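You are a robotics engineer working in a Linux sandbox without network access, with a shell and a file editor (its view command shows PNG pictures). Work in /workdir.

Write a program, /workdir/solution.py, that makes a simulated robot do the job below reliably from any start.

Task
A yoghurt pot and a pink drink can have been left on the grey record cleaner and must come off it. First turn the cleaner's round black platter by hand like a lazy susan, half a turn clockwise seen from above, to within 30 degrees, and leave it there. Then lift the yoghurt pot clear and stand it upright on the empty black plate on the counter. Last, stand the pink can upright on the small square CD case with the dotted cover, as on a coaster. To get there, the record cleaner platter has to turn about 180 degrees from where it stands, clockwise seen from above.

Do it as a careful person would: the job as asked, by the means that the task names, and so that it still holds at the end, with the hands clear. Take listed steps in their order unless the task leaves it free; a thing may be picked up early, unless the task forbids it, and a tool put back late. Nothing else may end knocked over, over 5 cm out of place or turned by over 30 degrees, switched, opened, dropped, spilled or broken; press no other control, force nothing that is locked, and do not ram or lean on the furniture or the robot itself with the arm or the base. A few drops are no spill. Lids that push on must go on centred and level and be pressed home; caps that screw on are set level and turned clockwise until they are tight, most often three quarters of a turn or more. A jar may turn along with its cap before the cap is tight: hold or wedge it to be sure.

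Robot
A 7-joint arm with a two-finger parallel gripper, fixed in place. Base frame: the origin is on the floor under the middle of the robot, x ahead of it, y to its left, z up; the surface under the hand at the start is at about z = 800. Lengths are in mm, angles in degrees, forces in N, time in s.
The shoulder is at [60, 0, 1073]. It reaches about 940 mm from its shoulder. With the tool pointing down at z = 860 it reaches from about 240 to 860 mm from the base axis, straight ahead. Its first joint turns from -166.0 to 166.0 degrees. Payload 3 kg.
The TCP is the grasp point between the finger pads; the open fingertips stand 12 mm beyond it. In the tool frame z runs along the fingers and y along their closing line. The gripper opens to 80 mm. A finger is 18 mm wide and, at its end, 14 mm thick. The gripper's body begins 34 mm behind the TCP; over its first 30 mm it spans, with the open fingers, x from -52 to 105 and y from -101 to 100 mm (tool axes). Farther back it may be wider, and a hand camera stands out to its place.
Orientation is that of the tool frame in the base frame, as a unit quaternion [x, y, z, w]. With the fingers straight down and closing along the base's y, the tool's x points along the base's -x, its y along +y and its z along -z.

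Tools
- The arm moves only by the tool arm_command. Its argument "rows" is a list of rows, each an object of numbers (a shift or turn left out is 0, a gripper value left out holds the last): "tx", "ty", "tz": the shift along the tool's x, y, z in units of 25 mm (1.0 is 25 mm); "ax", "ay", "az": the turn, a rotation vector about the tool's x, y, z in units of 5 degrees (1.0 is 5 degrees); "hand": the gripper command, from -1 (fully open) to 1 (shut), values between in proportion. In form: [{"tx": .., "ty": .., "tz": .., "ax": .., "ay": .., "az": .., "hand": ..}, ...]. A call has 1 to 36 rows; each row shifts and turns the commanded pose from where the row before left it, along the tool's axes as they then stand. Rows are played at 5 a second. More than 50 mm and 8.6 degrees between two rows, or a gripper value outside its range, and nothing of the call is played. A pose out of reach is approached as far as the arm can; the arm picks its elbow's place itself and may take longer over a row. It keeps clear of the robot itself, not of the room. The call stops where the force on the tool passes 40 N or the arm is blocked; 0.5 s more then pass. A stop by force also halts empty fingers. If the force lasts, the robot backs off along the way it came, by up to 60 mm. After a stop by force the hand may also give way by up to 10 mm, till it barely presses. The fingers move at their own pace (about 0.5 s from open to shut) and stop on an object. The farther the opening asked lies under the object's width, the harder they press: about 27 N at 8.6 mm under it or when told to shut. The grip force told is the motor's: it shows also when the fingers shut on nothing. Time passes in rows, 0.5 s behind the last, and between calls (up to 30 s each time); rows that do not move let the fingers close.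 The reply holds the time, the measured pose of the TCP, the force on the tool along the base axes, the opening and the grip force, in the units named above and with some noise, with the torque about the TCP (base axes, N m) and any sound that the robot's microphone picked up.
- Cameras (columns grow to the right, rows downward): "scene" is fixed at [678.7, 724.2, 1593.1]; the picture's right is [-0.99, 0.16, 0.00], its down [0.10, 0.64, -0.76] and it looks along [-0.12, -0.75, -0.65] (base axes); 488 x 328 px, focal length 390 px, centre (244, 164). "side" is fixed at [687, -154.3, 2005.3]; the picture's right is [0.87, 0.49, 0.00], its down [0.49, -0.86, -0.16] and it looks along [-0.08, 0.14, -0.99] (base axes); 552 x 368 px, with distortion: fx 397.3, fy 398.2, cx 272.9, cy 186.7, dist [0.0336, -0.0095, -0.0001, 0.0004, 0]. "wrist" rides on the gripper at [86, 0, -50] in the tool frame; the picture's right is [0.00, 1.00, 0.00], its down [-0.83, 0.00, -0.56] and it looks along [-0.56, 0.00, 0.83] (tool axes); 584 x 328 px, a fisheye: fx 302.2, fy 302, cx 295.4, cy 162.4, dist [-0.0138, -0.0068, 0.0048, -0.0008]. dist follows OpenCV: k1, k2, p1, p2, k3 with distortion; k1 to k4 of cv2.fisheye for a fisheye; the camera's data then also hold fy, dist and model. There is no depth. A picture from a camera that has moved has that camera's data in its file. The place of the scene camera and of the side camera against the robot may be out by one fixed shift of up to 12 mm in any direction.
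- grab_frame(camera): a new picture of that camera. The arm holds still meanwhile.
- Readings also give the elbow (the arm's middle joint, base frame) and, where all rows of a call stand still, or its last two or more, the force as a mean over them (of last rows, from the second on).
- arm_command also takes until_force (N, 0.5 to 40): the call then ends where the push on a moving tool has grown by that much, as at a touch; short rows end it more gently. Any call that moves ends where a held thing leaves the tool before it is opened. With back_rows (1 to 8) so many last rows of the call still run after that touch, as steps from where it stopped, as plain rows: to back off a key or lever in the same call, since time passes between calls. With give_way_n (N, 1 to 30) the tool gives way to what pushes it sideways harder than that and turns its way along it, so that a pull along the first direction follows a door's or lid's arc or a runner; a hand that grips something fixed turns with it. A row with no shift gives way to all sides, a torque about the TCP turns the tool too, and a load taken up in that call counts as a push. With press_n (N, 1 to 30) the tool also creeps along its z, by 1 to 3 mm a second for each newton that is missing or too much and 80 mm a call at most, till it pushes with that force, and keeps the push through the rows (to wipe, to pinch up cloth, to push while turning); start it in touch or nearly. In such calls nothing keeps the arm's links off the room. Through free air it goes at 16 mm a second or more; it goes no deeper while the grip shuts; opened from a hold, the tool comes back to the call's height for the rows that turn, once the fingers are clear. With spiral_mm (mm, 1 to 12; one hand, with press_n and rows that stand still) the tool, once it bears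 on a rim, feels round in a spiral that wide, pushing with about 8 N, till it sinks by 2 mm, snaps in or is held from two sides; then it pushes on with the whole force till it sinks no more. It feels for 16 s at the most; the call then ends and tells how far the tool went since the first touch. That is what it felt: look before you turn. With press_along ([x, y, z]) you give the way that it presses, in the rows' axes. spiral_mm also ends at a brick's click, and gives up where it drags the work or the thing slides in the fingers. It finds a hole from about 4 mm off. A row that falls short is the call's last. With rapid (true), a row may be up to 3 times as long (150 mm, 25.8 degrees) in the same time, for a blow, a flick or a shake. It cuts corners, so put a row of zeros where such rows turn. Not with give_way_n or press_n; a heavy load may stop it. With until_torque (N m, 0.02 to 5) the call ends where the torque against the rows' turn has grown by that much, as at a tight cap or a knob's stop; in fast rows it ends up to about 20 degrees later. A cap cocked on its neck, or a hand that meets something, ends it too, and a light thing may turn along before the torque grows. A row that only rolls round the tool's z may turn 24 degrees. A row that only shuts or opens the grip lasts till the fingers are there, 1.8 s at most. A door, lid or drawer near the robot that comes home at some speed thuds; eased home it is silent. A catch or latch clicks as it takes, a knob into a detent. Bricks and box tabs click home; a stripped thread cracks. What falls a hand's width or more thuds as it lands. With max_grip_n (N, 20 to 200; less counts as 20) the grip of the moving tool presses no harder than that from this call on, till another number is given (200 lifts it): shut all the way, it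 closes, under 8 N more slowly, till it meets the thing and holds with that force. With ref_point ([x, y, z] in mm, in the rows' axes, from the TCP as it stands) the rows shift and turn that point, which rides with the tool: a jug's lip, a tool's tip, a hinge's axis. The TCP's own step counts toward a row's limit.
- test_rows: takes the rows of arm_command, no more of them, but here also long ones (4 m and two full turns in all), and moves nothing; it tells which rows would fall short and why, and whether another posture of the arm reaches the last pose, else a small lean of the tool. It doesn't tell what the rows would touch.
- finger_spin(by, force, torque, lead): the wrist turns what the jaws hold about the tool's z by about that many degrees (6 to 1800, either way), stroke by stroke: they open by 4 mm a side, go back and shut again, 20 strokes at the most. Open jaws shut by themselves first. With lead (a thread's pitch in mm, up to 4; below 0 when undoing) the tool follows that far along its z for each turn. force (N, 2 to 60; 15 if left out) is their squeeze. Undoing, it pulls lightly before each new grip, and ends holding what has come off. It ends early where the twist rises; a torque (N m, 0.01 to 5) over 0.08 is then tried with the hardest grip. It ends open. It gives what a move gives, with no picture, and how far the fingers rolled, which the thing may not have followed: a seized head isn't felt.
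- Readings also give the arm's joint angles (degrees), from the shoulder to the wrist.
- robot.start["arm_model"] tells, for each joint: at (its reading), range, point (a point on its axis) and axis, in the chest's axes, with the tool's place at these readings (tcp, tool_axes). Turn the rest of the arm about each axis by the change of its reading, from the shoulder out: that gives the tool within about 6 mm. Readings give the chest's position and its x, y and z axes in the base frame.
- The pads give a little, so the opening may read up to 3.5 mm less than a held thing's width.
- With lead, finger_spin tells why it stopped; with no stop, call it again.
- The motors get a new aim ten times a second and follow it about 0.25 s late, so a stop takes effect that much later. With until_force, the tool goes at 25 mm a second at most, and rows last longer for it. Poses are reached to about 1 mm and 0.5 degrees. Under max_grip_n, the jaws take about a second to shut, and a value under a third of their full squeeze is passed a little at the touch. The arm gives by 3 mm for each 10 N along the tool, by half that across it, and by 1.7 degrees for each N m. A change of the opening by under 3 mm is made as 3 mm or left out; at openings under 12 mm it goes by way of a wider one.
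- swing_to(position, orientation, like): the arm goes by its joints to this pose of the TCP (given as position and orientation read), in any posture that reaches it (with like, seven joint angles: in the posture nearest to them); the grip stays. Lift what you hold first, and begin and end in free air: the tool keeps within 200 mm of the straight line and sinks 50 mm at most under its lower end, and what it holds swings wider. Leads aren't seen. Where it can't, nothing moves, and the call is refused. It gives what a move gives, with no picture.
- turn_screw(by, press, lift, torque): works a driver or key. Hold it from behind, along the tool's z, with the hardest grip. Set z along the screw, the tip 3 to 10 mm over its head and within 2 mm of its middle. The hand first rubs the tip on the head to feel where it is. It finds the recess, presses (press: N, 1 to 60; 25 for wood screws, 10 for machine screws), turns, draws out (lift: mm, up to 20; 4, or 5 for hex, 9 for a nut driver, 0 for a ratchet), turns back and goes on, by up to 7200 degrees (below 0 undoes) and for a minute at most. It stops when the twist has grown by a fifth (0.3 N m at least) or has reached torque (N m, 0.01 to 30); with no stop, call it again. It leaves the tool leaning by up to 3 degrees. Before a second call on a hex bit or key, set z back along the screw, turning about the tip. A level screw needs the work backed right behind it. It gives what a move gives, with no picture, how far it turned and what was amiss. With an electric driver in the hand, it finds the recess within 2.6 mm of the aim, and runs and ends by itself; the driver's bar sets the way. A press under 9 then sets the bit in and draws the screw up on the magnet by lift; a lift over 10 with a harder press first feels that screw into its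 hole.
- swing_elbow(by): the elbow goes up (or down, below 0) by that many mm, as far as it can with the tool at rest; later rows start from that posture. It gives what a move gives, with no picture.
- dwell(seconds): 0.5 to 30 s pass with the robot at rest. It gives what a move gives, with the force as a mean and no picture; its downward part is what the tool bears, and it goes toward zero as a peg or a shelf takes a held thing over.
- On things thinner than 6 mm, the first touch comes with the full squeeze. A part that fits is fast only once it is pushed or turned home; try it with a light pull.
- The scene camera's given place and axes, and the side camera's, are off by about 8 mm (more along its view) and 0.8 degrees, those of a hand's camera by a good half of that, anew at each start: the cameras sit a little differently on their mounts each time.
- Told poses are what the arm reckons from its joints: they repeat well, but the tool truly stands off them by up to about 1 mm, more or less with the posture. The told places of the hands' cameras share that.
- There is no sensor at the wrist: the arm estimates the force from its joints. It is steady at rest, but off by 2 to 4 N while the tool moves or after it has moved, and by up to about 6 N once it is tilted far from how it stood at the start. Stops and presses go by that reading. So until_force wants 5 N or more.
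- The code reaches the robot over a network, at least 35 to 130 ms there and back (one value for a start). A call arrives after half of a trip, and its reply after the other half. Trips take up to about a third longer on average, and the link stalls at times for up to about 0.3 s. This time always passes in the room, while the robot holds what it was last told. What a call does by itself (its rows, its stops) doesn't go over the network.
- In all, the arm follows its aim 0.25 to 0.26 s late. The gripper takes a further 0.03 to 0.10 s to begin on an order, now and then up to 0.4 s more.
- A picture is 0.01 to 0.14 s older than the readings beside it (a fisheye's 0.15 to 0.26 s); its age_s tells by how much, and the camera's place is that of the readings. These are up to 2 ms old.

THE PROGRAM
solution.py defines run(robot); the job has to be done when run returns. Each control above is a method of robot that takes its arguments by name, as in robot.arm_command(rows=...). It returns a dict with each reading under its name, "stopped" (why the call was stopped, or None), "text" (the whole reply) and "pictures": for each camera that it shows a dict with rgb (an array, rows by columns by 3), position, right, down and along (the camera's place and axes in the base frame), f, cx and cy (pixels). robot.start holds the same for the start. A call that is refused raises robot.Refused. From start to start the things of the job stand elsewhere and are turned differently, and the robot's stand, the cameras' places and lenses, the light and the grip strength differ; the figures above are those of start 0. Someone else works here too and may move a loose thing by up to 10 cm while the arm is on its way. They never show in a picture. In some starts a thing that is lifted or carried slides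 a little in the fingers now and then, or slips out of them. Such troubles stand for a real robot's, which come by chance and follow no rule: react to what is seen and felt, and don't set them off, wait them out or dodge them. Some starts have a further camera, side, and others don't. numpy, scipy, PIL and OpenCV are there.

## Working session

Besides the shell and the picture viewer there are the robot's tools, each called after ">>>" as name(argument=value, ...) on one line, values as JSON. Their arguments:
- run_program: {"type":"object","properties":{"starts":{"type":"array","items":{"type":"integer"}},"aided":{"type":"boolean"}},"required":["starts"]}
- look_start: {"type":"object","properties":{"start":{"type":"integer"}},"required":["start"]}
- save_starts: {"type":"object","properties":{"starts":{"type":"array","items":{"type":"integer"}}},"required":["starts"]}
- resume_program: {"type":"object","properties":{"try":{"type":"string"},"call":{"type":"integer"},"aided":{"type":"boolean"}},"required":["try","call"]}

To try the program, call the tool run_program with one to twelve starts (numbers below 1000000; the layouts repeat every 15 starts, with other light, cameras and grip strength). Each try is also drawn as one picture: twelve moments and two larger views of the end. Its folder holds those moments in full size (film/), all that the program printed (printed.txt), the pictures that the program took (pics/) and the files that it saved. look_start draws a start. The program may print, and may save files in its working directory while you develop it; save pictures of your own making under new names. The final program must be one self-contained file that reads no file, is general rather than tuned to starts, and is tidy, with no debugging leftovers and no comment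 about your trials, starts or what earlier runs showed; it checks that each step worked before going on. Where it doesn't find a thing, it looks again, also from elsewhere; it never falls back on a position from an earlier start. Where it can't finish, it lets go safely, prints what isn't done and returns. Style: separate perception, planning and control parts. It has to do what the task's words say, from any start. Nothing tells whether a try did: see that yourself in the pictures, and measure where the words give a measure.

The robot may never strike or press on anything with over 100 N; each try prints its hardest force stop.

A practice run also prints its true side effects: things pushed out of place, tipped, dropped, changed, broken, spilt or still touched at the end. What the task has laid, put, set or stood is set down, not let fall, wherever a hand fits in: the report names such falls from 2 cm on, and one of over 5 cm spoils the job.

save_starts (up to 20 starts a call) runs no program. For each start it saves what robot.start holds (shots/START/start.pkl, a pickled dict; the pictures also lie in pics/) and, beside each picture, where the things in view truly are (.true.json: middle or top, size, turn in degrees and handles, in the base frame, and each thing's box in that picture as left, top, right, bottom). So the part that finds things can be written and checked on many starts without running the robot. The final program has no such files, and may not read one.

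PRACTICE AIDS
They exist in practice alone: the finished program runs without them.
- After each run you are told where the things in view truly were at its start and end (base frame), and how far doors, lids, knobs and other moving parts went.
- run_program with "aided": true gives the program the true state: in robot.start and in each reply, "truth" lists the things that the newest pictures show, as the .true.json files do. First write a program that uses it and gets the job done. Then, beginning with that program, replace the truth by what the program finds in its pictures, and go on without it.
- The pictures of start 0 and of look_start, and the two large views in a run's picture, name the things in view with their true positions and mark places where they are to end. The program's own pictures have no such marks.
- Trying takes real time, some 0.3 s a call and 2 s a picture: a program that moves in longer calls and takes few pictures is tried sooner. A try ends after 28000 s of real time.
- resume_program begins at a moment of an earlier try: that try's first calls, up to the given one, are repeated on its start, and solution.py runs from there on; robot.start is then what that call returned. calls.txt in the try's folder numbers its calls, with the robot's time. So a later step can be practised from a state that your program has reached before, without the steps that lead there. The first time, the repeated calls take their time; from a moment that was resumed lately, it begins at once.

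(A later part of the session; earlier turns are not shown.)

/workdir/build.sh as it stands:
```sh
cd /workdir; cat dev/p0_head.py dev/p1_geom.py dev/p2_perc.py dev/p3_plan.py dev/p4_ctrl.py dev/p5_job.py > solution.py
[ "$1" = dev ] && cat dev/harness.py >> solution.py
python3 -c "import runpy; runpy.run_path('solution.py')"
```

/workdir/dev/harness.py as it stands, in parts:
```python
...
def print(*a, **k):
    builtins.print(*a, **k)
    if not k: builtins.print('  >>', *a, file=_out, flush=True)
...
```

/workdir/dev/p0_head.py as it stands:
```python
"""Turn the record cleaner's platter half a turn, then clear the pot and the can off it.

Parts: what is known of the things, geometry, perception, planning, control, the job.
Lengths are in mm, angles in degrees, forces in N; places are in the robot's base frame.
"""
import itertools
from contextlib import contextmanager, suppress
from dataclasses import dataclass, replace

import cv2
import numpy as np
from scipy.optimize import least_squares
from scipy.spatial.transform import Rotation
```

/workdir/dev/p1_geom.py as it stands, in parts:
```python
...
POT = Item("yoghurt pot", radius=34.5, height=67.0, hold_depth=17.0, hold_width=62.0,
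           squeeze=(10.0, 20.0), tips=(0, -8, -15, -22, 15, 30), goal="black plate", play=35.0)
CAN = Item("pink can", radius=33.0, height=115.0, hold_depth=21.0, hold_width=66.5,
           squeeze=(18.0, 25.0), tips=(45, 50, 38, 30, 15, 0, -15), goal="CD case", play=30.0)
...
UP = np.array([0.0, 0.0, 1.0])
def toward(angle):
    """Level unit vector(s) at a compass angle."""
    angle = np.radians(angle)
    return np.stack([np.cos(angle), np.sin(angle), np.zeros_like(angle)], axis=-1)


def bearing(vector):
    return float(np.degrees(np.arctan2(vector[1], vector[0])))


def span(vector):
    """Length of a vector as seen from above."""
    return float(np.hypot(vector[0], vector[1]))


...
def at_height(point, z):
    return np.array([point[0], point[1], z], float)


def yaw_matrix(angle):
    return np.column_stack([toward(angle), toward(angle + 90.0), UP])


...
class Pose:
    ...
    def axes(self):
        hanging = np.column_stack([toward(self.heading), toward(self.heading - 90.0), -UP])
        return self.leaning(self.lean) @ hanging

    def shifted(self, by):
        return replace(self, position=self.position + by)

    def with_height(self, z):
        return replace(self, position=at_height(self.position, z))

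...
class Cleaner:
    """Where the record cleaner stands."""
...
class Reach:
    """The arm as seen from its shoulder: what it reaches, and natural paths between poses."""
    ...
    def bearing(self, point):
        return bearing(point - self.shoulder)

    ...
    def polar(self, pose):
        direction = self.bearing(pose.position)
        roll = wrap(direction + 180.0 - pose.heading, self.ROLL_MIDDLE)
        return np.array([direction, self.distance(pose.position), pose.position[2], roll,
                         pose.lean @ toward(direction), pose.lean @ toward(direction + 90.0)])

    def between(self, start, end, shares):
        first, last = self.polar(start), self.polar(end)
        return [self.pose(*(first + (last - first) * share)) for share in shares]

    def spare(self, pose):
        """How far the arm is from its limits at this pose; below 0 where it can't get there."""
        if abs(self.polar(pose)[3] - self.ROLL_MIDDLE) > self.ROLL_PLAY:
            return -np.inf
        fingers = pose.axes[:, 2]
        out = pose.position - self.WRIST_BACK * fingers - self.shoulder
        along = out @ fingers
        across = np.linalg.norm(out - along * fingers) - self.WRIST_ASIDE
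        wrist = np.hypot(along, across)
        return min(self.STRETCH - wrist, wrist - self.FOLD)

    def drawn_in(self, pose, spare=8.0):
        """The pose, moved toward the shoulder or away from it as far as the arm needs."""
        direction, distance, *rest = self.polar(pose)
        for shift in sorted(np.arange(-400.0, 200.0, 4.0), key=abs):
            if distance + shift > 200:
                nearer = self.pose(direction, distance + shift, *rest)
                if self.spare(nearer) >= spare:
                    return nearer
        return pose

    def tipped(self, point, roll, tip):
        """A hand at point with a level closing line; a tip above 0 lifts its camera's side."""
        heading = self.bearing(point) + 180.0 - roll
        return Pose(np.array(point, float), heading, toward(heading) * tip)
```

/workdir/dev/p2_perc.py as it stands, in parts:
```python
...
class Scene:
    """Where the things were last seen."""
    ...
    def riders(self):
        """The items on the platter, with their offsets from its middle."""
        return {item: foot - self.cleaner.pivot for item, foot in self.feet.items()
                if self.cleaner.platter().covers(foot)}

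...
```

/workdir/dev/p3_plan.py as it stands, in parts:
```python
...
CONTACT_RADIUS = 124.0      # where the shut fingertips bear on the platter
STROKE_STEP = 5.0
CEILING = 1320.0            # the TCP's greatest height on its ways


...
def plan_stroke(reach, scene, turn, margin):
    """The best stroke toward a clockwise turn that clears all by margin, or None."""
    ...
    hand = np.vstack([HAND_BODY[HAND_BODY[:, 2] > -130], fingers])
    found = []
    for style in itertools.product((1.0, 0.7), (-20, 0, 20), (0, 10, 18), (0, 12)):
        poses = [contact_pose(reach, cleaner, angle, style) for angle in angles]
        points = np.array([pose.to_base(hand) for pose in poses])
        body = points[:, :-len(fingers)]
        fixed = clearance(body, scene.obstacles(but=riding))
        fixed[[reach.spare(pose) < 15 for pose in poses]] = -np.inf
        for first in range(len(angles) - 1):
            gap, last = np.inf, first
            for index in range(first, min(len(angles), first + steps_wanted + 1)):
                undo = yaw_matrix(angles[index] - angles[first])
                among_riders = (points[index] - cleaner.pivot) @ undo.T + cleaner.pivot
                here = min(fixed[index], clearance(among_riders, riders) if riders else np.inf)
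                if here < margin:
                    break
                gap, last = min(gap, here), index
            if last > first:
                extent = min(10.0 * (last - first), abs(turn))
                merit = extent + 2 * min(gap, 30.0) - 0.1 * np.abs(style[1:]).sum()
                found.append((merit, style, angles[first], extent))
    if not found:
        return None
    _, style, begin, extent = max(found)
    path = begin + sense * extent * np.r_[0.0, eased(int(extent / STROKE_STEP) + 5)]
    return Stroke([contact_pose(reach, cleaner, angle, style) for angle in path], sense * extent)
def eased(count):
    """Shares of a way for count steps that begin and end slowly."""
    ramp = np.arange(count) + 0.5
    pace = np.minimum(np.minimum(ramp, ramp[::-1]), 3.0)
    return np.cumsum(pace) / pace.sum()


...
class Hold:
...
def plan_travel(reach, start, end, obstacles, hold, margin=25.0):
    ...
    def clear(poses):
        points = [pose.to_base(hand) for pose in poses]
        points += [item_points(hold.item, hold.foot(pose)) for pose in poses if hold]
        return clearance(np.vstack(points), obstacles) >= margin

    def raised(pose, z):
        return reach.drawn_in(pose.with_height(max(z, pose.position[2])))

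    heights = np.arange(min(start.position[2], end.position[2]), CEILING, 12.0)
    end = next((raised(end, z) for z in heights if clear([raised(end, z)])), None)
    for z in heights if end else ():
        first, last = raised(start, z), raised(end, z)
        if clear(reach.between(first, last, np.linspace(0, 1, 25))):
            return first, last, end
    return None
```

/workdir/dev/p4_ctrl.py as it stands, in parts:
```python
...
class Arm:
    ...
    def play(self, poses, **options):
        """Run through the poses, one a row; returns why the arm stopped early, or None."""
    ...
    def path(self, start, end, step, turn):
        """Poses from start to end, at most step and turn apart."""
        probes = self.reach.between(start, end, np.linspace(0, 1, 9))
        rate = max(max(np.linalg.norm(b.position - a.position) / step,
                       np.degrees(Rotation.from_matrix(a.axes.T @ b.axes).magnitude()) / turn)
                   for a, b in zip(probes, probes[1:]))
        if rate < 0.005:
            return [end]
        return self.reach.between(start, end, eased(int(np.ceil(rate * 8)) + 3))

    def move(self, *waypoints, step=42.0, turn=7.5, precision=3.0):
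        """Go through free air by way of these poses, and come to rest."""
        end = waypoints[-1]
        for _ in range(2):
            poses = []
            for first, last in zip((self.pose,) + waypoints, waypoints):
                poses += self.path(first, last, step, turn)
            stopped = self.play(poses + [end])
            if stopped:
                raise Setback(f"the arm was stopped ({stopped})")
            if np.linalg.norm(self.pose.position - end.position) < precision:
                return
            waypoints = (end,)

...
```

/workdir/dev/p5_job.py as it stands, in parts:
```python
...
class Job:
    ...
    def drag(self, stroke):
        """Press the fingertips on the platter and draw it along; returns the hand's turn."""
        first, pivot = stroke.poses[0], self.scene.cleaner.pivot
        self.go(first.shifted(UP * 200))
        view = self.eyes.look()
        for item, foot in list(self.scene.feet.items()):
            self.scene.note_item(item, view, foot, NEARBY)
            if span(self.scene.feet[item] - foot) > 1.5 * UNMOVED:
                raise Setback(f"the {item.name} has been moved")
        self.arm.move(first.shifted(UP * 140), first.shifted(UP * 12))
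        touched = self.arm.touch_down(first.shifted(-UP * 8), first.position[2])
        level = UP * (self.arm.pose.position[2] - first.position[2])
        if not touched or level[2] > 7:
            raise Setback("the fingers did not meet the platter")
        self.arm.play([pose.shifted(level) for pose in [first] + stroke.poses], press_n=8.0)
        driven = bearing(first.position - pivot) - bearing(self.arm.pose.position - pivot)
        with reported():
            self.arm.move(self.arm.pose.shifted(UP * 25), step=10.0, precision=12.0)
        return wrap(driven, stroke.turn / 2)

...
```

>>> run_program(starts=[2,3,5,7,8,10], aided=true)

```text
start 2: the program ran to its end; ended at 194 s after 83 calls; force stops 0; side effects: yoghurt cup was dragged, not carried; picture: runs/013_start2/film.png
truly, at the start (base frame, mm): record cleaner platter middle [373.0, 713.0, 924.0], turned to 0.0 degrees (shut 0.0, open 360.0); yoghurt pot middle [412.0, 728.0, 966.0], turned -28.0 degrees; side plate middle [251.0, 340.0, 810.0], turned 43.0 degrees; drink can middle [325.0, 635.0, 989.0], turned 102.0 degrees; compact disc case middle [853.0, 256.0, 805.0], turned 73.0 degrees; record cleaner power button middle [424.0, 424.0, 913.0], slid to -0.0 (shut 0.0, open 2.0); record cleaner turn button middle [396.0, 453.0, 913.0], slid to -0.0 (shut 0.0, open 2.0); record cleaner fluid button middle [368.0, 481.0, 913.0], slid to -0.0 (shut 0.0, open 2.0); disc polisher crank middle [536.0, 231.0, 850.0], turned to 0.0 degrees (shut 0.0, open 360.0); record cleaner velvet lips middle [506.0, 528.0, 935.0], slid to -0.0 (shut 0.0, open 4.0); record cleaner vacuum button middle [339.0, 509.0, 913.0], slid to -0.0 (shut 0.0, open 2.0)
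truly, at the end (base frame, mm): record cleaner platter middle [373.0, 713.0, 924.0], turned to 140.9 degrees (shut 0.0, open 360.0); yoghurt pot middle [353.0, 677.0, 966.0], turned -169.0 degrees; side plate middle [251.0, 340.0, 810.0], turned 43.0 degrees; drink can middle [362.0, 803.0, 989.0], turned -38.0 degrees; compact disc case middle [853.0, 256.0, 805.0], turned 73.0 degrees; record cleaner velvet lips middle [506.0, 528.0, 935.0], slid to -0.0 (shut 0.0, open 4.0); record cleaner suction arm middle [551.0, 573.0, 948.0], turned to 0.0 degrees (shut 0.0, open 50.0); record cleaner vacuum button middle [339.0, 509.0, 913.0], slid to -0.0 (shut 0.0, open 2.0); record cleaner fluid button middle [368.0, 481.0, 913.0], slid to -0.0 (shut 0.0, open 2.0); record cleaner turn button middle [396.0, 453.0, 913.0], slid to -0.0 (shut 0.0, open 2.0); record cleaner middle [396.0, 665.0, 867.0], turned -45.0 degrees; record cleaner power button middle [424.0, 424.0, 913.0], slid to -0.0 (shut 0.0, open 2.0); record cleaner plug middle [622.0, 820.0, 940.0], turned -45.0 degrees
truly, parts that move: record cleaner platter turns from 0 (shut) to 360 (open) degrees: 0 at the start, 0 to 141.3 on the way, 140.9 at the end; record cleaner power button slides from 0 (shut) to 2 (open) mm: -0 at the start, -0 to -0 on the way, -0 at the end; record cleaner turn button slides from 0 (shut) to 2 (open) mm: -0 at the start, -0 to -0 on the way, -0 at the end; record cleaner fluid button slides from 0 (shut) to 2 (open) mm: -0 at the start, -0 to -0 on the way, -0 at the end; disc polisher crank turns from 0 (shut) to 360 (open) degrees: 0 at the start, 0 to 0 on the way, 0 at the end; record cleaner velvet lips slides from 0 (shut) to 4 (open) mm: -0 at the start, -0 to -0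 on the way, -0 at the end; record cleaner vacuum button slides from 0 (shut) to 2 (open) mm: -0 at the start, -0 to -0 on the way, -0 at the end; record cleaner suction arm turns from 0 (shut) to 50 (open) degrees: 0 at the start, 0 to 0 on the way, 0 at the end
Setback: the arm was stopped (it fell short).
Setback: the arm was stopped (it fell short).
Setback: the arm was stopped (it fell short).
Setback: the arm was stopped (it fell short).
Setback: the arm was stopped (it fell short).
Setback: the arm was stopped (it fell short).
Setback: the arm was stopped (it fell short).
Setback: the arm was stopped (it fell short).
Setback: the arm was stopped (it fell short).
Setback: the arm was stopped (it fell short).
Setback: the platter has turned by 141 degrees.
Not done: turn the platter half a turn clockwise; stand the yoghurt pot on the black plate; stand the pink can on the CD case.

start 3: the program ran to its end; ended at 182 s after 71 calls; force stops 0; side effects: none; picture: runs/013_start3/film.png
truly, at the start (base frame, mm): record cleaner platter middle [373.0, 783.0, 924.0], turned to 0.0 degrees (shut 0.0, open 360.0); yoghurt pot middle [398.0, 855.0, 966.0], turned 168.0 degrees; side plate middle [312.0, 391.0, 810.0], turned -132.0 degrees; drink can middle [286.0, 800.0, 989.0], turned 121.0 degrees; compact disc case middle [742.0, 170.0, 805.0], turned -61.0 degrees
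truly, at the end (base frame, mm): record cleaner platter middle [373.0, 783.0, 924.0], turned to 176.2 degrees (shut 0.0, open 360.0); yoghurt pot middle [312.0, 392.0, 840.0], turned -19.0 degrees; side plate middle [312.0, 391.0, 810.0], turned -132.0 degrees; drink can middle [741.0, 170.0, 868.0], turned -103.0 degrees; compact disc case middle [742.0, 170.0, 805.0], turned -62.0 degrees; disc middle [615.0, 78.0, 801.0], turned 29.0 degrees; disc polisher crank middle [536.0, 302.0, 850.0], turned to 0.0 degrees (shut 0.0, open 360.0); disc polisher lid middle [621.0, 395.0, 842.0], turned to -0.0 degrees (shut 0.0, open 105.0); disc polisher middle [587.0, 361.0, 820.0], turned -45.0 degrees
truly, parts that move: record cleaner platter turns from 0 (shut) to 360 (open) degrees: 0 at the start, -0.4 to 176.7 on the way, 176.2 at the end; record cleaner fluid button slides from 0 (shut) to 2 (open) mm: -0 at the start, -0 to -0 on the way, -0 at the end; record cleaner vacuum button slides from 0 (shut) to 2 (open) mm: -0 at the start, -0 to -0 on the way, -0 at the end; record cleaner turn button slides from 0 (shut) to 2 (open) mm: -0 at the start, -0 to -0 on the way, -0 at the end; record cleaner power button slides from 0 (shut) to 2 (open) mm: -0 at the start, -0 to -0 on the way, -0 at the end; record cleaner suction arm turns from 0 (shut) to 50 (open) degrees: 0 at the start, 0 to 0 on the way, 0 at the end; record cleaner velvet lips slides from 0 (shut) to 4 (open) mm: -0 at the start, -0 to -0 on the way, -0 at the end; disc polisher crank turns from 0 (shut) to 360 (open) degrees: 0 at the start, 0 to 0 on the way, 0 at the end
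Done; the platter has turned by 177 degrees.

start 5: the program ran to its end; ended at 164 s after 67 calls; force stops 0; side effects: none; picture: runs/013_start5/film.png
truly, at the start (base frame, mm): record cleaner platter middle [768.0, 240.0, 924.0], turned to 0.0 degrees (shut 0.0, open 360.0); yoghurt pot middle [819.0, 233.0, 966.0], turned 70.0 degrees; side plate middle [395.0, 31.0, 810.0], turned -100.0 degrees; drink can middle [721.0, 298.0, 989.0], turned -1.0 degrees; compact disc case middle [760.0, -428.0, 805.0], turned 167.0 degrees; disc polisher crank middle [542.0, -215.0, 850.0], turned to 0.0 degrees (shut 0.0, open 360.0); disc middle [440.0, -430.0, 801.0], turned -16.0 degrees
truly, at the end (base frame, mm): record cleaner platter middle [768.0, 240.0, 924.0], turned to 169.8 degrees (shut 0.0, open 360.0); yoghurt pot middle [395.0, 31.0, 840.0], turned -114.0 degrees; side plate middle [395.0, 31.0, 810.0], turned -100.0 degrees; drink can middle [762.0, -429.0, 868.0], turned 143.0 degrees; compact disc case middle [760.0, -428.0, 805.0], turned 167.0 degrees; disc polisher lid middle [669.0, -210.0, 842.0], turned to -0.0 degrees (shut 0.0, open 105.0); disc polisher middle [620.0, -210.0, 820.0], turned -90.0 degrees; disc polisher crank middle [542.0, -215.0, 850.0], turned to 0.0 degrees (shut 0.0, open 360.0)
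truly, parts that move: record cleaner platter turns from 0 (shut) to 360 (open) degrees: 0 at the start, -0.2 to 170.4 on the way, 169.8 at the end; disc polisher crank turns from 0 (shut) to 360 (open) degrees: 0 at the start, 0 to 0 on the way, 0 at the end; record cleaner vacuum button slides from 0 (shut) to 2 (open) mm: -0 at the start, -0 to -0 on the way, -0 at the end; record cleaner fluid button slides from 0 (shut) to 2 (open) mm: -0 at the start, -0 to -0 on the way, -0 at the end; record cleaner turn button slides from 0 (shut) to 2 (open) mm: -0 at the start, -0 to -0 on the way, -0 at the end; record cleaner power button slides from 0 (shut) to 2 (open) mm: -0 at the start, -0 to -0 on the way, -0 at the end; record cleaner velvet lips slides from 0 (shut) to 4 (open) mm: -0 at the start, -0 to -0 on the way, -0 at the end; record cleaner suction arm turns from 0 (shut) to 50 (open) degrees: 0 at the start, 0 to 0 on the way, 0 at the end
Done; the platter has turned by 170 degrees.

start 7: the program ran to its end; ended at 177 s after 71 calls; force stops 0; side effects: none; picture: runs/013_start7/film.png
truly, at the start (base frame, mm): record cleaner platter middle [338.0, 748.0, 924.0], turned to 0.0 degrees (shut 0.0, open 360.0); yoghurt pot middle [377.0, 800.0, 966.0], turned -96.0 degrees; side plate middle [165.0, 375.0, 810.0], turned 44.0 degrees; drink can middle [253.0, 733.0, 989.0], turned -59.0 degrees; compact disc case middle [884.0, 387.0, 805.0], turned -153.0 degrees; record cleaner power button middle [389.0, 460.0, 913.0], slid to -0.0 (shut 0.0, open 2.0); disc polisher crank middle [500.0, 266.0, 850.0], turned to 0.0 degrees (shut 0.0, open 360.0); record cleaner turn button middle [361.0, 488.0, 913.0], slid to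 -0.0 (shut 0.0, open 2.0); disc polisher lid middle [586.0, 360.0, 842.0], turned to -0.0 degrees (shut 0.0, open 105.0); record cleaner velvet lips middle [471.0, 563.0, 935.0], slid to -0.0 (shut 0.0, open 4.0); disc polisher middle [552.0, 325.0, 820.0], turned -45.0 degrees; record cleaner fluid button middle [332.0, 516.0, 913.0], slid to -0.0 (shut 0.0, open 2.0); record cleaner suction arm middle [516.0, 608.0, 948.0], turned to 0.0 degrees (shut 0.0, open 50.0); record cleaner vacuum button middle [304.0, 544.0, 913.0], slid to -0.0 (shut 0.0, open 2.0)
truly, at the end (base frame, mm): record cleaner platter middle [338.0, 748.0, 924.0], turned to 174.1 degrees (shut 0.0, open 360.0); yoghurt pot middle [165.0, 374.0, 840.0], turned 93.0 degrees; side plate middle [165.0, 375.0, 810.0], turned 44.0 degrees; drink can middle [885.0, 387.0, 868.0], turned 87.0 degrees; compact disc case middle [884.0, 387.0, 805.0], turned -153.0 degrees; disc polisher lid middle [586.0, 360.0, 842.0], turned to -0.0 degrees (shut 0.0, open 105.0); disc polisher middle [552.0, 325.0, 820.0], turned -45.0 degrees
truly, parts that move: record cleaner platter turns from 0 (shut) to 360 (open) degrees: 0 at the start, -0.5 to 174.6 on the way, 174.1 at the end; record cleaner power button slides from 0 (shut) to 2 (open) mm: -0 at the start, -0 to -0 on the way, -0 at the end; disc polisher crank turns from 0 (shut) to 360 (open) degrees: 0 at the start, 0 to 0 on the way, 0 at the end; record cleaner turn button slides from 0 (shut) to 2 (open) mm: -0 at the start, -0 to -0 on the way, -0 at the end; disc polisher lid turns from 0 (shut) to 105 (open) degrees: -0 at the start, -0 to -0 on the way, -0 at the end; record cleaner velvet lips slides from 0 (shut) to 4 (open) mm: -0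 at the start, -0 to -0 on the way, -0 at the end; record cleaner fluid button slides from 0 (shut) to 2 (open) mm: -0 at the start, -0 to -0 on the way, -0 at the end; record cleaner suction arm turns from 0 (shut) to 50 (open) degrees: 0 at the start, 0 to 0 on the way, 0 at the end
Done; the platter has turned by 174 degrees.

start 8: the program ran to its end; ended at 164 s after 77 calls; force stops 0; side effects: none; picture: runs/013_start8/film.png
truly, at the start (base frame, mm): record cleaner platter middle [338.0, 748.0, 924.0], turned to 0.0 degrees (shut 0.0, open 360.0); yoghurt pot middle [383.0, 785.0, 966.0], turned -50.0 degrees; side plate middle [175.0, 402.0, 810.0], turned 125.0 degrees; drink can middle [261.0, 770.0, 989.0], turned -42.0 degrees; compact disc case middle [769.0, 266.0, 805.0], turned -94.0 degrees; record cleaner power button middle [389.0, 460.0, 913.0], slid to -0.0 (shut 0.0, open 2.0); disc polisher crank middle [500.0, 266.0, 850.0], turned to 0.0 degrees (shut 0.0, open 360.0); record cleaner turn button middle [361.0, 488.0, 913.0], slid to -0.0 (shut 0.0, open 2.0); record cleaner fluid button middle [332.0, 516.0, 913.0], slid to -0.0 (shut 0.0, open 2.0); disc polisher middle [552.0, 325.0, 820.0], turned -45.0 degrees; record cleaner velvet lips middle [471.0, 563.0, 935.0], slid to -0.0 (shut 0.0, open 4.0); disc polisher lid middle [586.0, 360.0, 842.0], turned to -0.0 degrees (shut 0.0, open 105.0); record cleaner vacuum button middle [304.0, 544.0, 913.0], slid to -0.0 (shut 0.0, open 2.0); record cleaner suction arm middle [516.0, 608.0, 948.0], turned to 0.0 degrees (shut 0.0, open 50.0)
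truly, at the end (base frame, mm): record cleaner platter middle [338.0, 748.0, 924.0], turned to 0.0 degrees (shut 0.0, open 360.0); yoghurt pot middle [383.0, 785.0, 966.0], turned -50.0 degrees; side plate middle [175.0, 402.0, 810.0], turned 125.0 degrees; drink can middle [261.0, 770.0, 989.0], turned -42.0 degrees; compact disc case middle [769.0, 266.0, 805.0], turned -94.0 degrees; record cleaner velvet lips middle [471.0, 563.0, 935.0], slid to -0.0 (shut 0.0, open 4.0); record cleaner vacuum button middle [304.0, 544.0, 913.0], slid to -0.0 (shut 0.0, open 2.0); record cleaner suction arm middle [516.0, 608.0, 948.0], turned to 0.0 degrees (shut 0.0, open 50.0); record cleaner fluid button middle [332.0, 516.0, 913.0], slid to -0.0 (shut 0.0, open 2.0); record cleaner turn button middle [361.0, 488.0, 913.0], slid to -0.0 (shut 0.0, open 2.0); record cleaner power button middle [389.0, 460.0, 913.0], slid to -0.0 (shut 0.0, open 2.0); record cleaner middle [361.0, 700.0, 867.0], turned -45.0 degrees; record cleaner plug middle [586.0, 855.0, 940.0], turned -45.0 degrees
truly, parts that move: record cleaner platter turns from 0 (shut) to 360 (open) degrees: 0 at the start, 0 to 0 on the way, 0 at the end; record cleaner power button slides from 0 (shut) to 2 (open) mm: -0 at the start, -0 to -0 on the way, -0 at the end; disc polisher crank turns from 0 (shut) to 360 (open) degrees: 0 at the start, 0 to 0 on the way, 0 at the end; record cleaner turn button slides from 0 (shut) to 2 (open) mm: -0 at the start, -0 to -0 on the way, -0 at the end; record cleaner fluid button slides from 0 (shut) to 2 (open) mm: -0 at the start, -0 to -0 on the way, -0 at the end; record cleaner velvet lips slides from 0 (shut) to 4 (open) mm: -0 at the start, -0 to -0 on the way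, -0 at the end; disc polisher lid turns from 0 (shut) to 105 (open) degrees: -0 at the start, -0 to -0 on the way, -0 at the end; record cleaner vacuum button slides from 0 (shut) to 2 (open) mm: -0 at the start, -0 to -0 on the way, -0 at the end
Setback: the arm was stopped (it fell short).
Setback: the arm was stopped (it fell short).
Setback: the arm was stopped (it fell short).
Setback: the arm was stopped (it fell short).
Setback: the arm was stopped (it fell short).
Setback: the arm was stopped (it fell short).
Setback: the arm was stopped (it fell short).
Setback: the arm was stopped (it fell short).
Setback: the arm was stopped (it fell short).
Setback: the arm was stopped (it fell short).
Setback: the arm was stopped (it fell short).
Setback: the arm was stopped (it fell short).
Setback: the platter has turned by -0 degrees.
Not done: turn the platter half a turn clockwise; stand the yoghurt pot on the black plate; stand the pink can on the CD case.

start 10: the program ran to its end; ended at 177 s after 72 calls; force stops 0; side effects: none; picture: runs/013_start10/film.png
truly, at the start (base frame, mm): record cleaner platter middle [373.0, 713.0, 924.0], turned to -0.0 degrees (shut 0.0, open 360.0); yoghurt pot middle [444.0, 745.0, 966.0], turned -28.0 degrees; side plate middle [252.0, 334.0, 810.0], turned -127.0 degrees; drink can middle [307.0, 682.0, 989.0], turned -42.0 degrees; compact disc case middle [852.0, 317.0, 805.0], turned -44.0 degrees; record cleaner power button middle [424.0, 424.0, 913.0], slid to -0.0 (shut 0.0, open 2.0); record cleaner turn button middle [396.0, 453.0, 913.0], slid to -0.0 (shut 0.0, open 2.0); record cleaner fluid button middle [368.0, 481.0, 913.0], slid to -0.0 (shut 0.0, open 2.0); disc polisher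 crank middle [536.0, 231.0, 850.0], turned to 0.0 degrees (shut 0.0, open 360.0); record cleaner velvet lips middle [506.0, 528.0, 935.0], slid to -0.0 (shut 0.0, open 4.0); record cleaner vacuum button middle [339.0, 509.0, 913.0], slid to -0.0 (shut 0.0, open 2.0)
truly, at the end (base frame, mm): record cleaner platter middle [373.0, 713.0, 924.0], turned to 180.9 degrees (shut 0.0, open 360.0); yoghurt pot middle [251.0, 332.0, 840.0], turned 141.0 degrees; side plate middle [252.0, 334.0, 810.0], turned -127.0 degrees; drink can middle [849.0, 317.0, 868.0], turned 97.0 degrees; compact disc case middle [852.0, 317.0, 805.0], turned -44.0 degrees; disc polisher lid middle [621.0, 324.0, 842.0], turned to -0.0 degrees (shut 0.0, open 105.0); disc polisher middle [587.0, 290.0, 820.0], turned -45.0 degrees; disc polisher crank middle [536.0, 231.0, 850.0], turned to 0.0 degrees (shut 0.0, open 360.0); record cleaner suction arm middle [551.0, 573.0, 948.0], turned to 0.0 degrees (shut 0.0, open 50.0); record cleaner velvet lips middle [506.0, 528.0, 935.0], slid to -0.0 (shut 0.0, open 4.0)
truly, parts that move: record cleaner platter turns from 0 (shut) to 360 (open) degrees: -0 at the start, -0.1 to 180.9 on the way, 180.9 at the end; record cleaner power button slides from 0 (shut) to 2 (open) mm: -0 at the start, -0 to -0 on the way, -0 at the end; record cleaner turn button slides from 0 (shut) to 2 (open) mm: -0 at the start, -0 to -0 on the way, -0 at the end; record cleaner fluid button slides from 0 (shut) to 2 (open) mm: -0 at the start, -0 to -0 on the way, -0 at the end; disc polisher crank turns from 0 (shut) to 360 (open) degrees: 0 at the start, 0 to 0 on the way, 0 at the end; record cleaner velvet lips slides from 0 (shut) to 4 (open) mm: -0 at the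 start, -0 to -0 on the way, -0 at the end; record cleaner vacuum button slides from 0 (shut) to 2 (open) mm: -0 at the start, -0 to -0 on the way, -0 at the end; record cleaner suction arm turns from 0 (shut) to 50 (open) degrees: 0 at the start, 0 to 0 on the way, 0 at the end
Done; the platter has turned by 180 degrees.
```

```bash
cd /workdir; ls runs | tail -8; for s in 2 8; do echo == $s; grep -n -m1 ">>" runs/013_start$s/trace.txt; n=$(grep -n -m1 ">>" runs/013_start$s/trace.txt | cut -d: -f1); sed -n "$((n-12)),$((n+3))p" runs/013_start$s/trace.txt | cut -c1-200; done
```

```text
011_start4
012_start1
013_start10
013_start2
013_start3
013_start5
013_start7
013_start8
== 2
62:  >> Setback: the arm was stopped (it fell short).
      TRUE platter 140.9
      TRUE yoghurt pot [414.0, 721.0, 966.0] -> [353.0, 677.0, 966.0] tilt 0
      TRUE drink can [313.0, 644.0, 989.0] -> [362.0, 803.0, 989.0] tilt 0
    sight_cleaner 1.52 [372.0, 712.0, 932.0] err [-1.1, -1.4]
    sight_pot 1.63 [353.0, 677.0, 932.0] err [-0.2, -0.2]
    sight_can 1.65 [361.0, 803.0, 932.0] err [-1.4, 0.1]
    turn 130.1 -> 130.4
31 arm 31  t 99.4 [472.3, 652.9, 1145.1] F [1.3, -0.2, -0.8] w 0.0 gf 16.6 q [55, 44, 10, 45, -17, 85, -123]  
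32 look wrist
    sight_pot 1.62 [352.0, 677.0, 932.0] err [-0.8, -0.2]
    sight_can 1.72 [362.0, 803.0, 932.0] err [0.3, -0.1]
33 arm 13  t 101.2 [487.2, 676.0, 1095.6] F [0.9, -0.7, -1.1] w 0.0 gf 16.8 q [58, 59, 8, 26, -17, 89, -125]  
  >> Setback: the arm was stopped (it fell short).
34 arm 14  t 104.8 [382.5, 617.5, 1202.2] F [-0.4, -1.4, -0.9] w 0.0 gf 17.1 q [59, 29, 11, 60, -19, 92, -88]  
35 look wrist
    sight_cleaner 1.43 [376.0, 712.0, 932.0] err [3.4, -1.1]
== 8
30:  >> Setback: the arm was stopped (it fell short).
13 arm 7  t 40.1 [323.8, 705.9, 1203.1] F [0.1, -0.8, 0.0] w 0.0 gf 16.7 q [50, 19, 23, 88, -11, 41, -174]  
14 look wrist
    sight_cleaner 1.13 [339.0, 747.0, 932.0] err [0.6, -1.0]
    sight_pot 1.64 [384.0, 785.0, 932.0] err [1.1, -0.5]
    sight_can 1.53 [261.0, 770.0, 932.0] err [0.4, -0.5]
15 arm 20  t 46.9 [420.1, 644.1, 1145.1] F [-1.4, 1.1, 0.0] w 0.0 gf 16.4 q [63, 42, 2, 46, -13, 94, -85]  
16 look wrist
    sight_pot 1.62 [382.0, 787.0, 932.0] err [-1.0, 2.2]
    sight_can 0.00 [120.0, 619.0, 932.0] err [-140.9, -151.0]
    sight_can 0.00 [113.0, 619.0, 910.0] err [-148.0, -150.8]
    sight_can 0.00 [111.0, 682.0, 805.0] err [-150.4, -88.3]
17 arm 13  t 49.0 [432.0, 665.9, 1110.5] F [-0.4, 0.4, 0.3] w 0.0 gf 16.9 q [65, 53, -3, 31, -10, 96, -87]  
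  >> Setback: the arm was stopped (it fell short).
18 arm 12  t 52.1 [346.7, 637.0, 1201.7] F [0.1, 0.8, -0.1] w 0.0 gf 16.3 q [73, 30, -4, 58, -12, 92, -91]  
19 look wrist
    sight_cleaner 1.20 [340.0, 748.0, 932.0] err [2.4, -0.2]
```

```bash
cd /workdir && python3 - <<'E'
p='dev/p1_geom.py'; s=open(p).read()
s=s.replace('''    def between(self, start, end, shares):
        first, last = self.polar(start), self.polar(end)
        return [self.pose(*(first + (last - first) * share)) for share in shares]
''','''    def between(self, start, end, shares):
        """Poses at these shares of the way from start to end, all kept within reach."""
        first, last = self.polar(start), self.polar(end)
        return [self.drawn_in(self.pose(*(first + (last - first) * share))) for share in shares]
''')
old=s[s.index("    def drawn_in"):s.index("    def tipped")]
s=s.replace(old,'''    def drawn_in(self, pose, spare=5.0):
        """The pose, moved toward the shoulder or away from it as far as the arm needs."""
        outward = toward(self.bearing(pose.position))
        for _ in range(6):
            here = self.stretch(pose)
            wanted = np.clip(here, self.FOLD + spare, self.STRETCH - spare)
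            if abs(wanted - here) < 0.2:
                break
            pose = pose.shifted(outward * (wanted - here))
        return pose

''')
old=s[s.index("    def spare(self"):s.index("    def drawn_in")]
s=s.replace(old,'''    def stretch(self, pose):
        """The distance from the shoulder to the wrist at this pose."""
        fingers = pose.axes[:, 2]
        out = pose.position - self.WRIST_BACK * fingers - self.shoulder
        along = out @ fingers
        return np.hypot(along, np.linalg.norm(out - along * fingers) - self.WRIST_ASIDE)

    def spare(self, pose):
        """How far the arm is from its limits at this pose; below 0 where it can't get there."""
        if abs(self.polar(pose)[3] - self.ROLL_MIDDLE) > self.ROLL_PLAY:
            return -np.inf
        stretch = self.stretch(pose)
        return min(self.STRETCH - stretch, stretch - self.FOLD)

''')
open(p,'w').write(s)

p='dev/p3_plan.py'; s=open(p).read()
s=s.replace('''STROKE_STEP = 5.0
''','''STROKE_STEP = 5.0
HEADROOM = CAN.height + 20.0    # the hand goes straight down this far to the platter, and up again
''')
s=s.replace('''        for first in range(len(angles) - 1):
''','''        ends = [reach.spare(pose.shifted(UP * HEADROOM)) > 3 for pose in poses]
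        for first in np.flatnonzero(ends):
''')
s=s.replace('''            gap, last = np.inf, first
''','''            gap, last, gap_so_far = 0.0, first, np.inf
''')
s=s.replace('''                gap, last = min(gap, here), index
''','''                gap_so_far = min(gap_so_far, here)
                if ends[index]:
                    gap, last = gap_so_far, index
''')
old=s[s.index("    def raised(pose, z):"):]
s=s.replace(old,'''    def raised(pose, z):
        return pose.with_height(max(z, pose.position[2]))

    heights = np.arange(min(start.position[2], end.position[2]), CEILING, 12.0)
    end = next((raised(end, z) for z in heights if clear([reach.drawn_in(raised(end, z))])), None)
    for z in heights if end else ():
        first, last = raised(start, z), raised(end, z)
        if clear(reach.between(first, last, np.linspace(0, 1, 25))):
            return first, last, end
    return None


''')
open(p,'w').write(s)

p='dev/p4_ctrl.py'; s=open(p).read()
s=s.replace('''        if rate < 0.005:
            return [end]
        return self.reach.between(start, end, eased(int(np.ceil(rate * 8)) + 3))
''','''        if rate < 0.005:
            return probes[-1:]
        return self.reach.between(start, end, eased(int(np.ceil(rate * 8)) + 3))
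''')
s=s.replace('''        end = waypoints[-1]
        for _ in range(2):
''','''        for _ in range(2):
''')
s=s.replace('''            stopped = self.play(poses + [end])
''','''            end = poses[-1]
            stopped = self.play(poses + [end])
''')
open(p,'w').write(s)
p='dev/p5_job.py'; s=open(p).read()
s=s.replace("first.shifted(UP * 140)","first.shifted(UP * HEADROOM)")
open(p,'w').write(s)
E
cat > dev/t4.py <<'E'
import sys,json,glob,time
exec(''.join(open(f'dev/{n}.py').read() for n in ('p0_head','p1_geom','p2_perc','p3_plan')))
def layout(s):
    T={}
    for f in glob.glob(f'shots/{s}/**/*.true.json',recursive=True):
        d=json.load(open(f))
        for t in (d if isinstance(d,list) else d.get('things',d.get('truth'))): T[t['name']]=t
    return T
reach=Reach([60,0,1073])
def simulate(sc,verbose=True):
    turned=0;out=[]
    for k in range(12):
        if abs(180-turned)<=10: break
        m=14; st=plan_stroke(reach,sc,180-turned,14.)
        if st is None: m=6; st=plan_stroke(reach,sc,180-turned,6.)
        if st is None: out.append('STUCK'); break
        out.append(f'{st.turn:.0f}'+('' if m==14 else '!')); turned+=st.turn
        for it,o in sc.riders().items(): sc.feet[it]=sc.cleaner.pivot+yaw_matrix(-st.turn)@o
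    return out,turned
def scene(s):
    T=layout(s); sc=Scene(); piv=at_height(T['record cleaner platter']['centre'],932)
    sc.cleaner=Cleaner(piv,0. if piv[0]>600 else 45.)
    sc.feet={POT:at_height(T['yoghurt pot']['centre'],932),CAN:at_height(T['drink can']['centre'],932)}
    return sc,T
if __name__=='__main__':
    for s in range(15):
        sc,T=scene(s); t=time.time(); print(s,*simulate(sc),round(time.time()-t,1))
E
python3 dev/t4.py
```

```text
0 ['180'] 180.0 1.0
1 ['180'] 180.0 1.7
2 ['130', '50'] 180.0 1.4
3 ['100', '80'] 180.0 2.3
4 ['180'] 180.0 1.2
5 ['170'] 170.0 1.5
6 ['180'] 180.0 1.0
7 ['130', '50'] 180.0 2.0
8 ['130', '30', '20'] 180.0 2.9
9 ['10', '130', '40'] 180.0 1.7
10 ['140', '40'] 180.0 1.4
11 ['180'] 180.0 0.7
12 ['130', '30', '20'] 180.0 2.3
13 ['180'] 180.0 0.7
14 ['20', '110', '50'] 180.0 2.1
```

```bash
cd /workdir && cat > dev/t9.py <<'E'
__name__='x'
exec(open('dev/t4.py').read())
rng=np.random.default_rng(int(sys.argv[1])); res=[]
for k in range(60):
    s=k%15; sc,T=scene(s)
    it=(POT,CAN)[rng.integers(2)]; other=CAN if it is POT else POT
    while True:
        p=sc.feet[it]+toward(rng.uniform(0,360))*rng.uniform(30,100)
        if span(p-sc.cleaner.pivot)<110 and span(p-sc.feet[other])>72: break
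    sc.feet[it]=p; r0={i.name[:3]:np.round(o[:2]).tolist() for i,o in sc.riders().items()}
    out,turned=simulate(sc)
    if len(out)>3 or any('!' in o or 'S' in o for o in out): print(s,r0,out,turned)
E
python3 dev/t9.py 1 & python3 dev/t9.py 2; wait; bash build.sh dev
```

```text
10 {'yog': [71.0, 32.0], 'pin': [5.0, -84.0]} ['40', '10', '90', '40'] 180.0
14 {'yog': [65.0, 20.0], 'pin': [-39.0, -83.0]} ['10', '130!', '40'] 180.0
9 {'yog': [40.0, -3.0], 'pin': [-22.0, -92.0]} ['20', '10', '90', '60'] 180.0
3 {'yog': [50.0, 29.0], 'pin': [-87.0, 17.0]} ['100', '40', '20', '20'] 180.0
2 {'yog': [91.0, -47.0], 'pin': [-48.0, -78.0]} ['10', '10', '60!', '100'] 180.0
3 {'yog': [91.0, 56.0], 'pin': [-87.0, 17.0]} ['100', '50', '10', '20'] 180.0
9 {'yog': [40.0, -3.0], 'pin': [-21.0, -88.0]} ['20', '10', '100', '50'] 180.0
```

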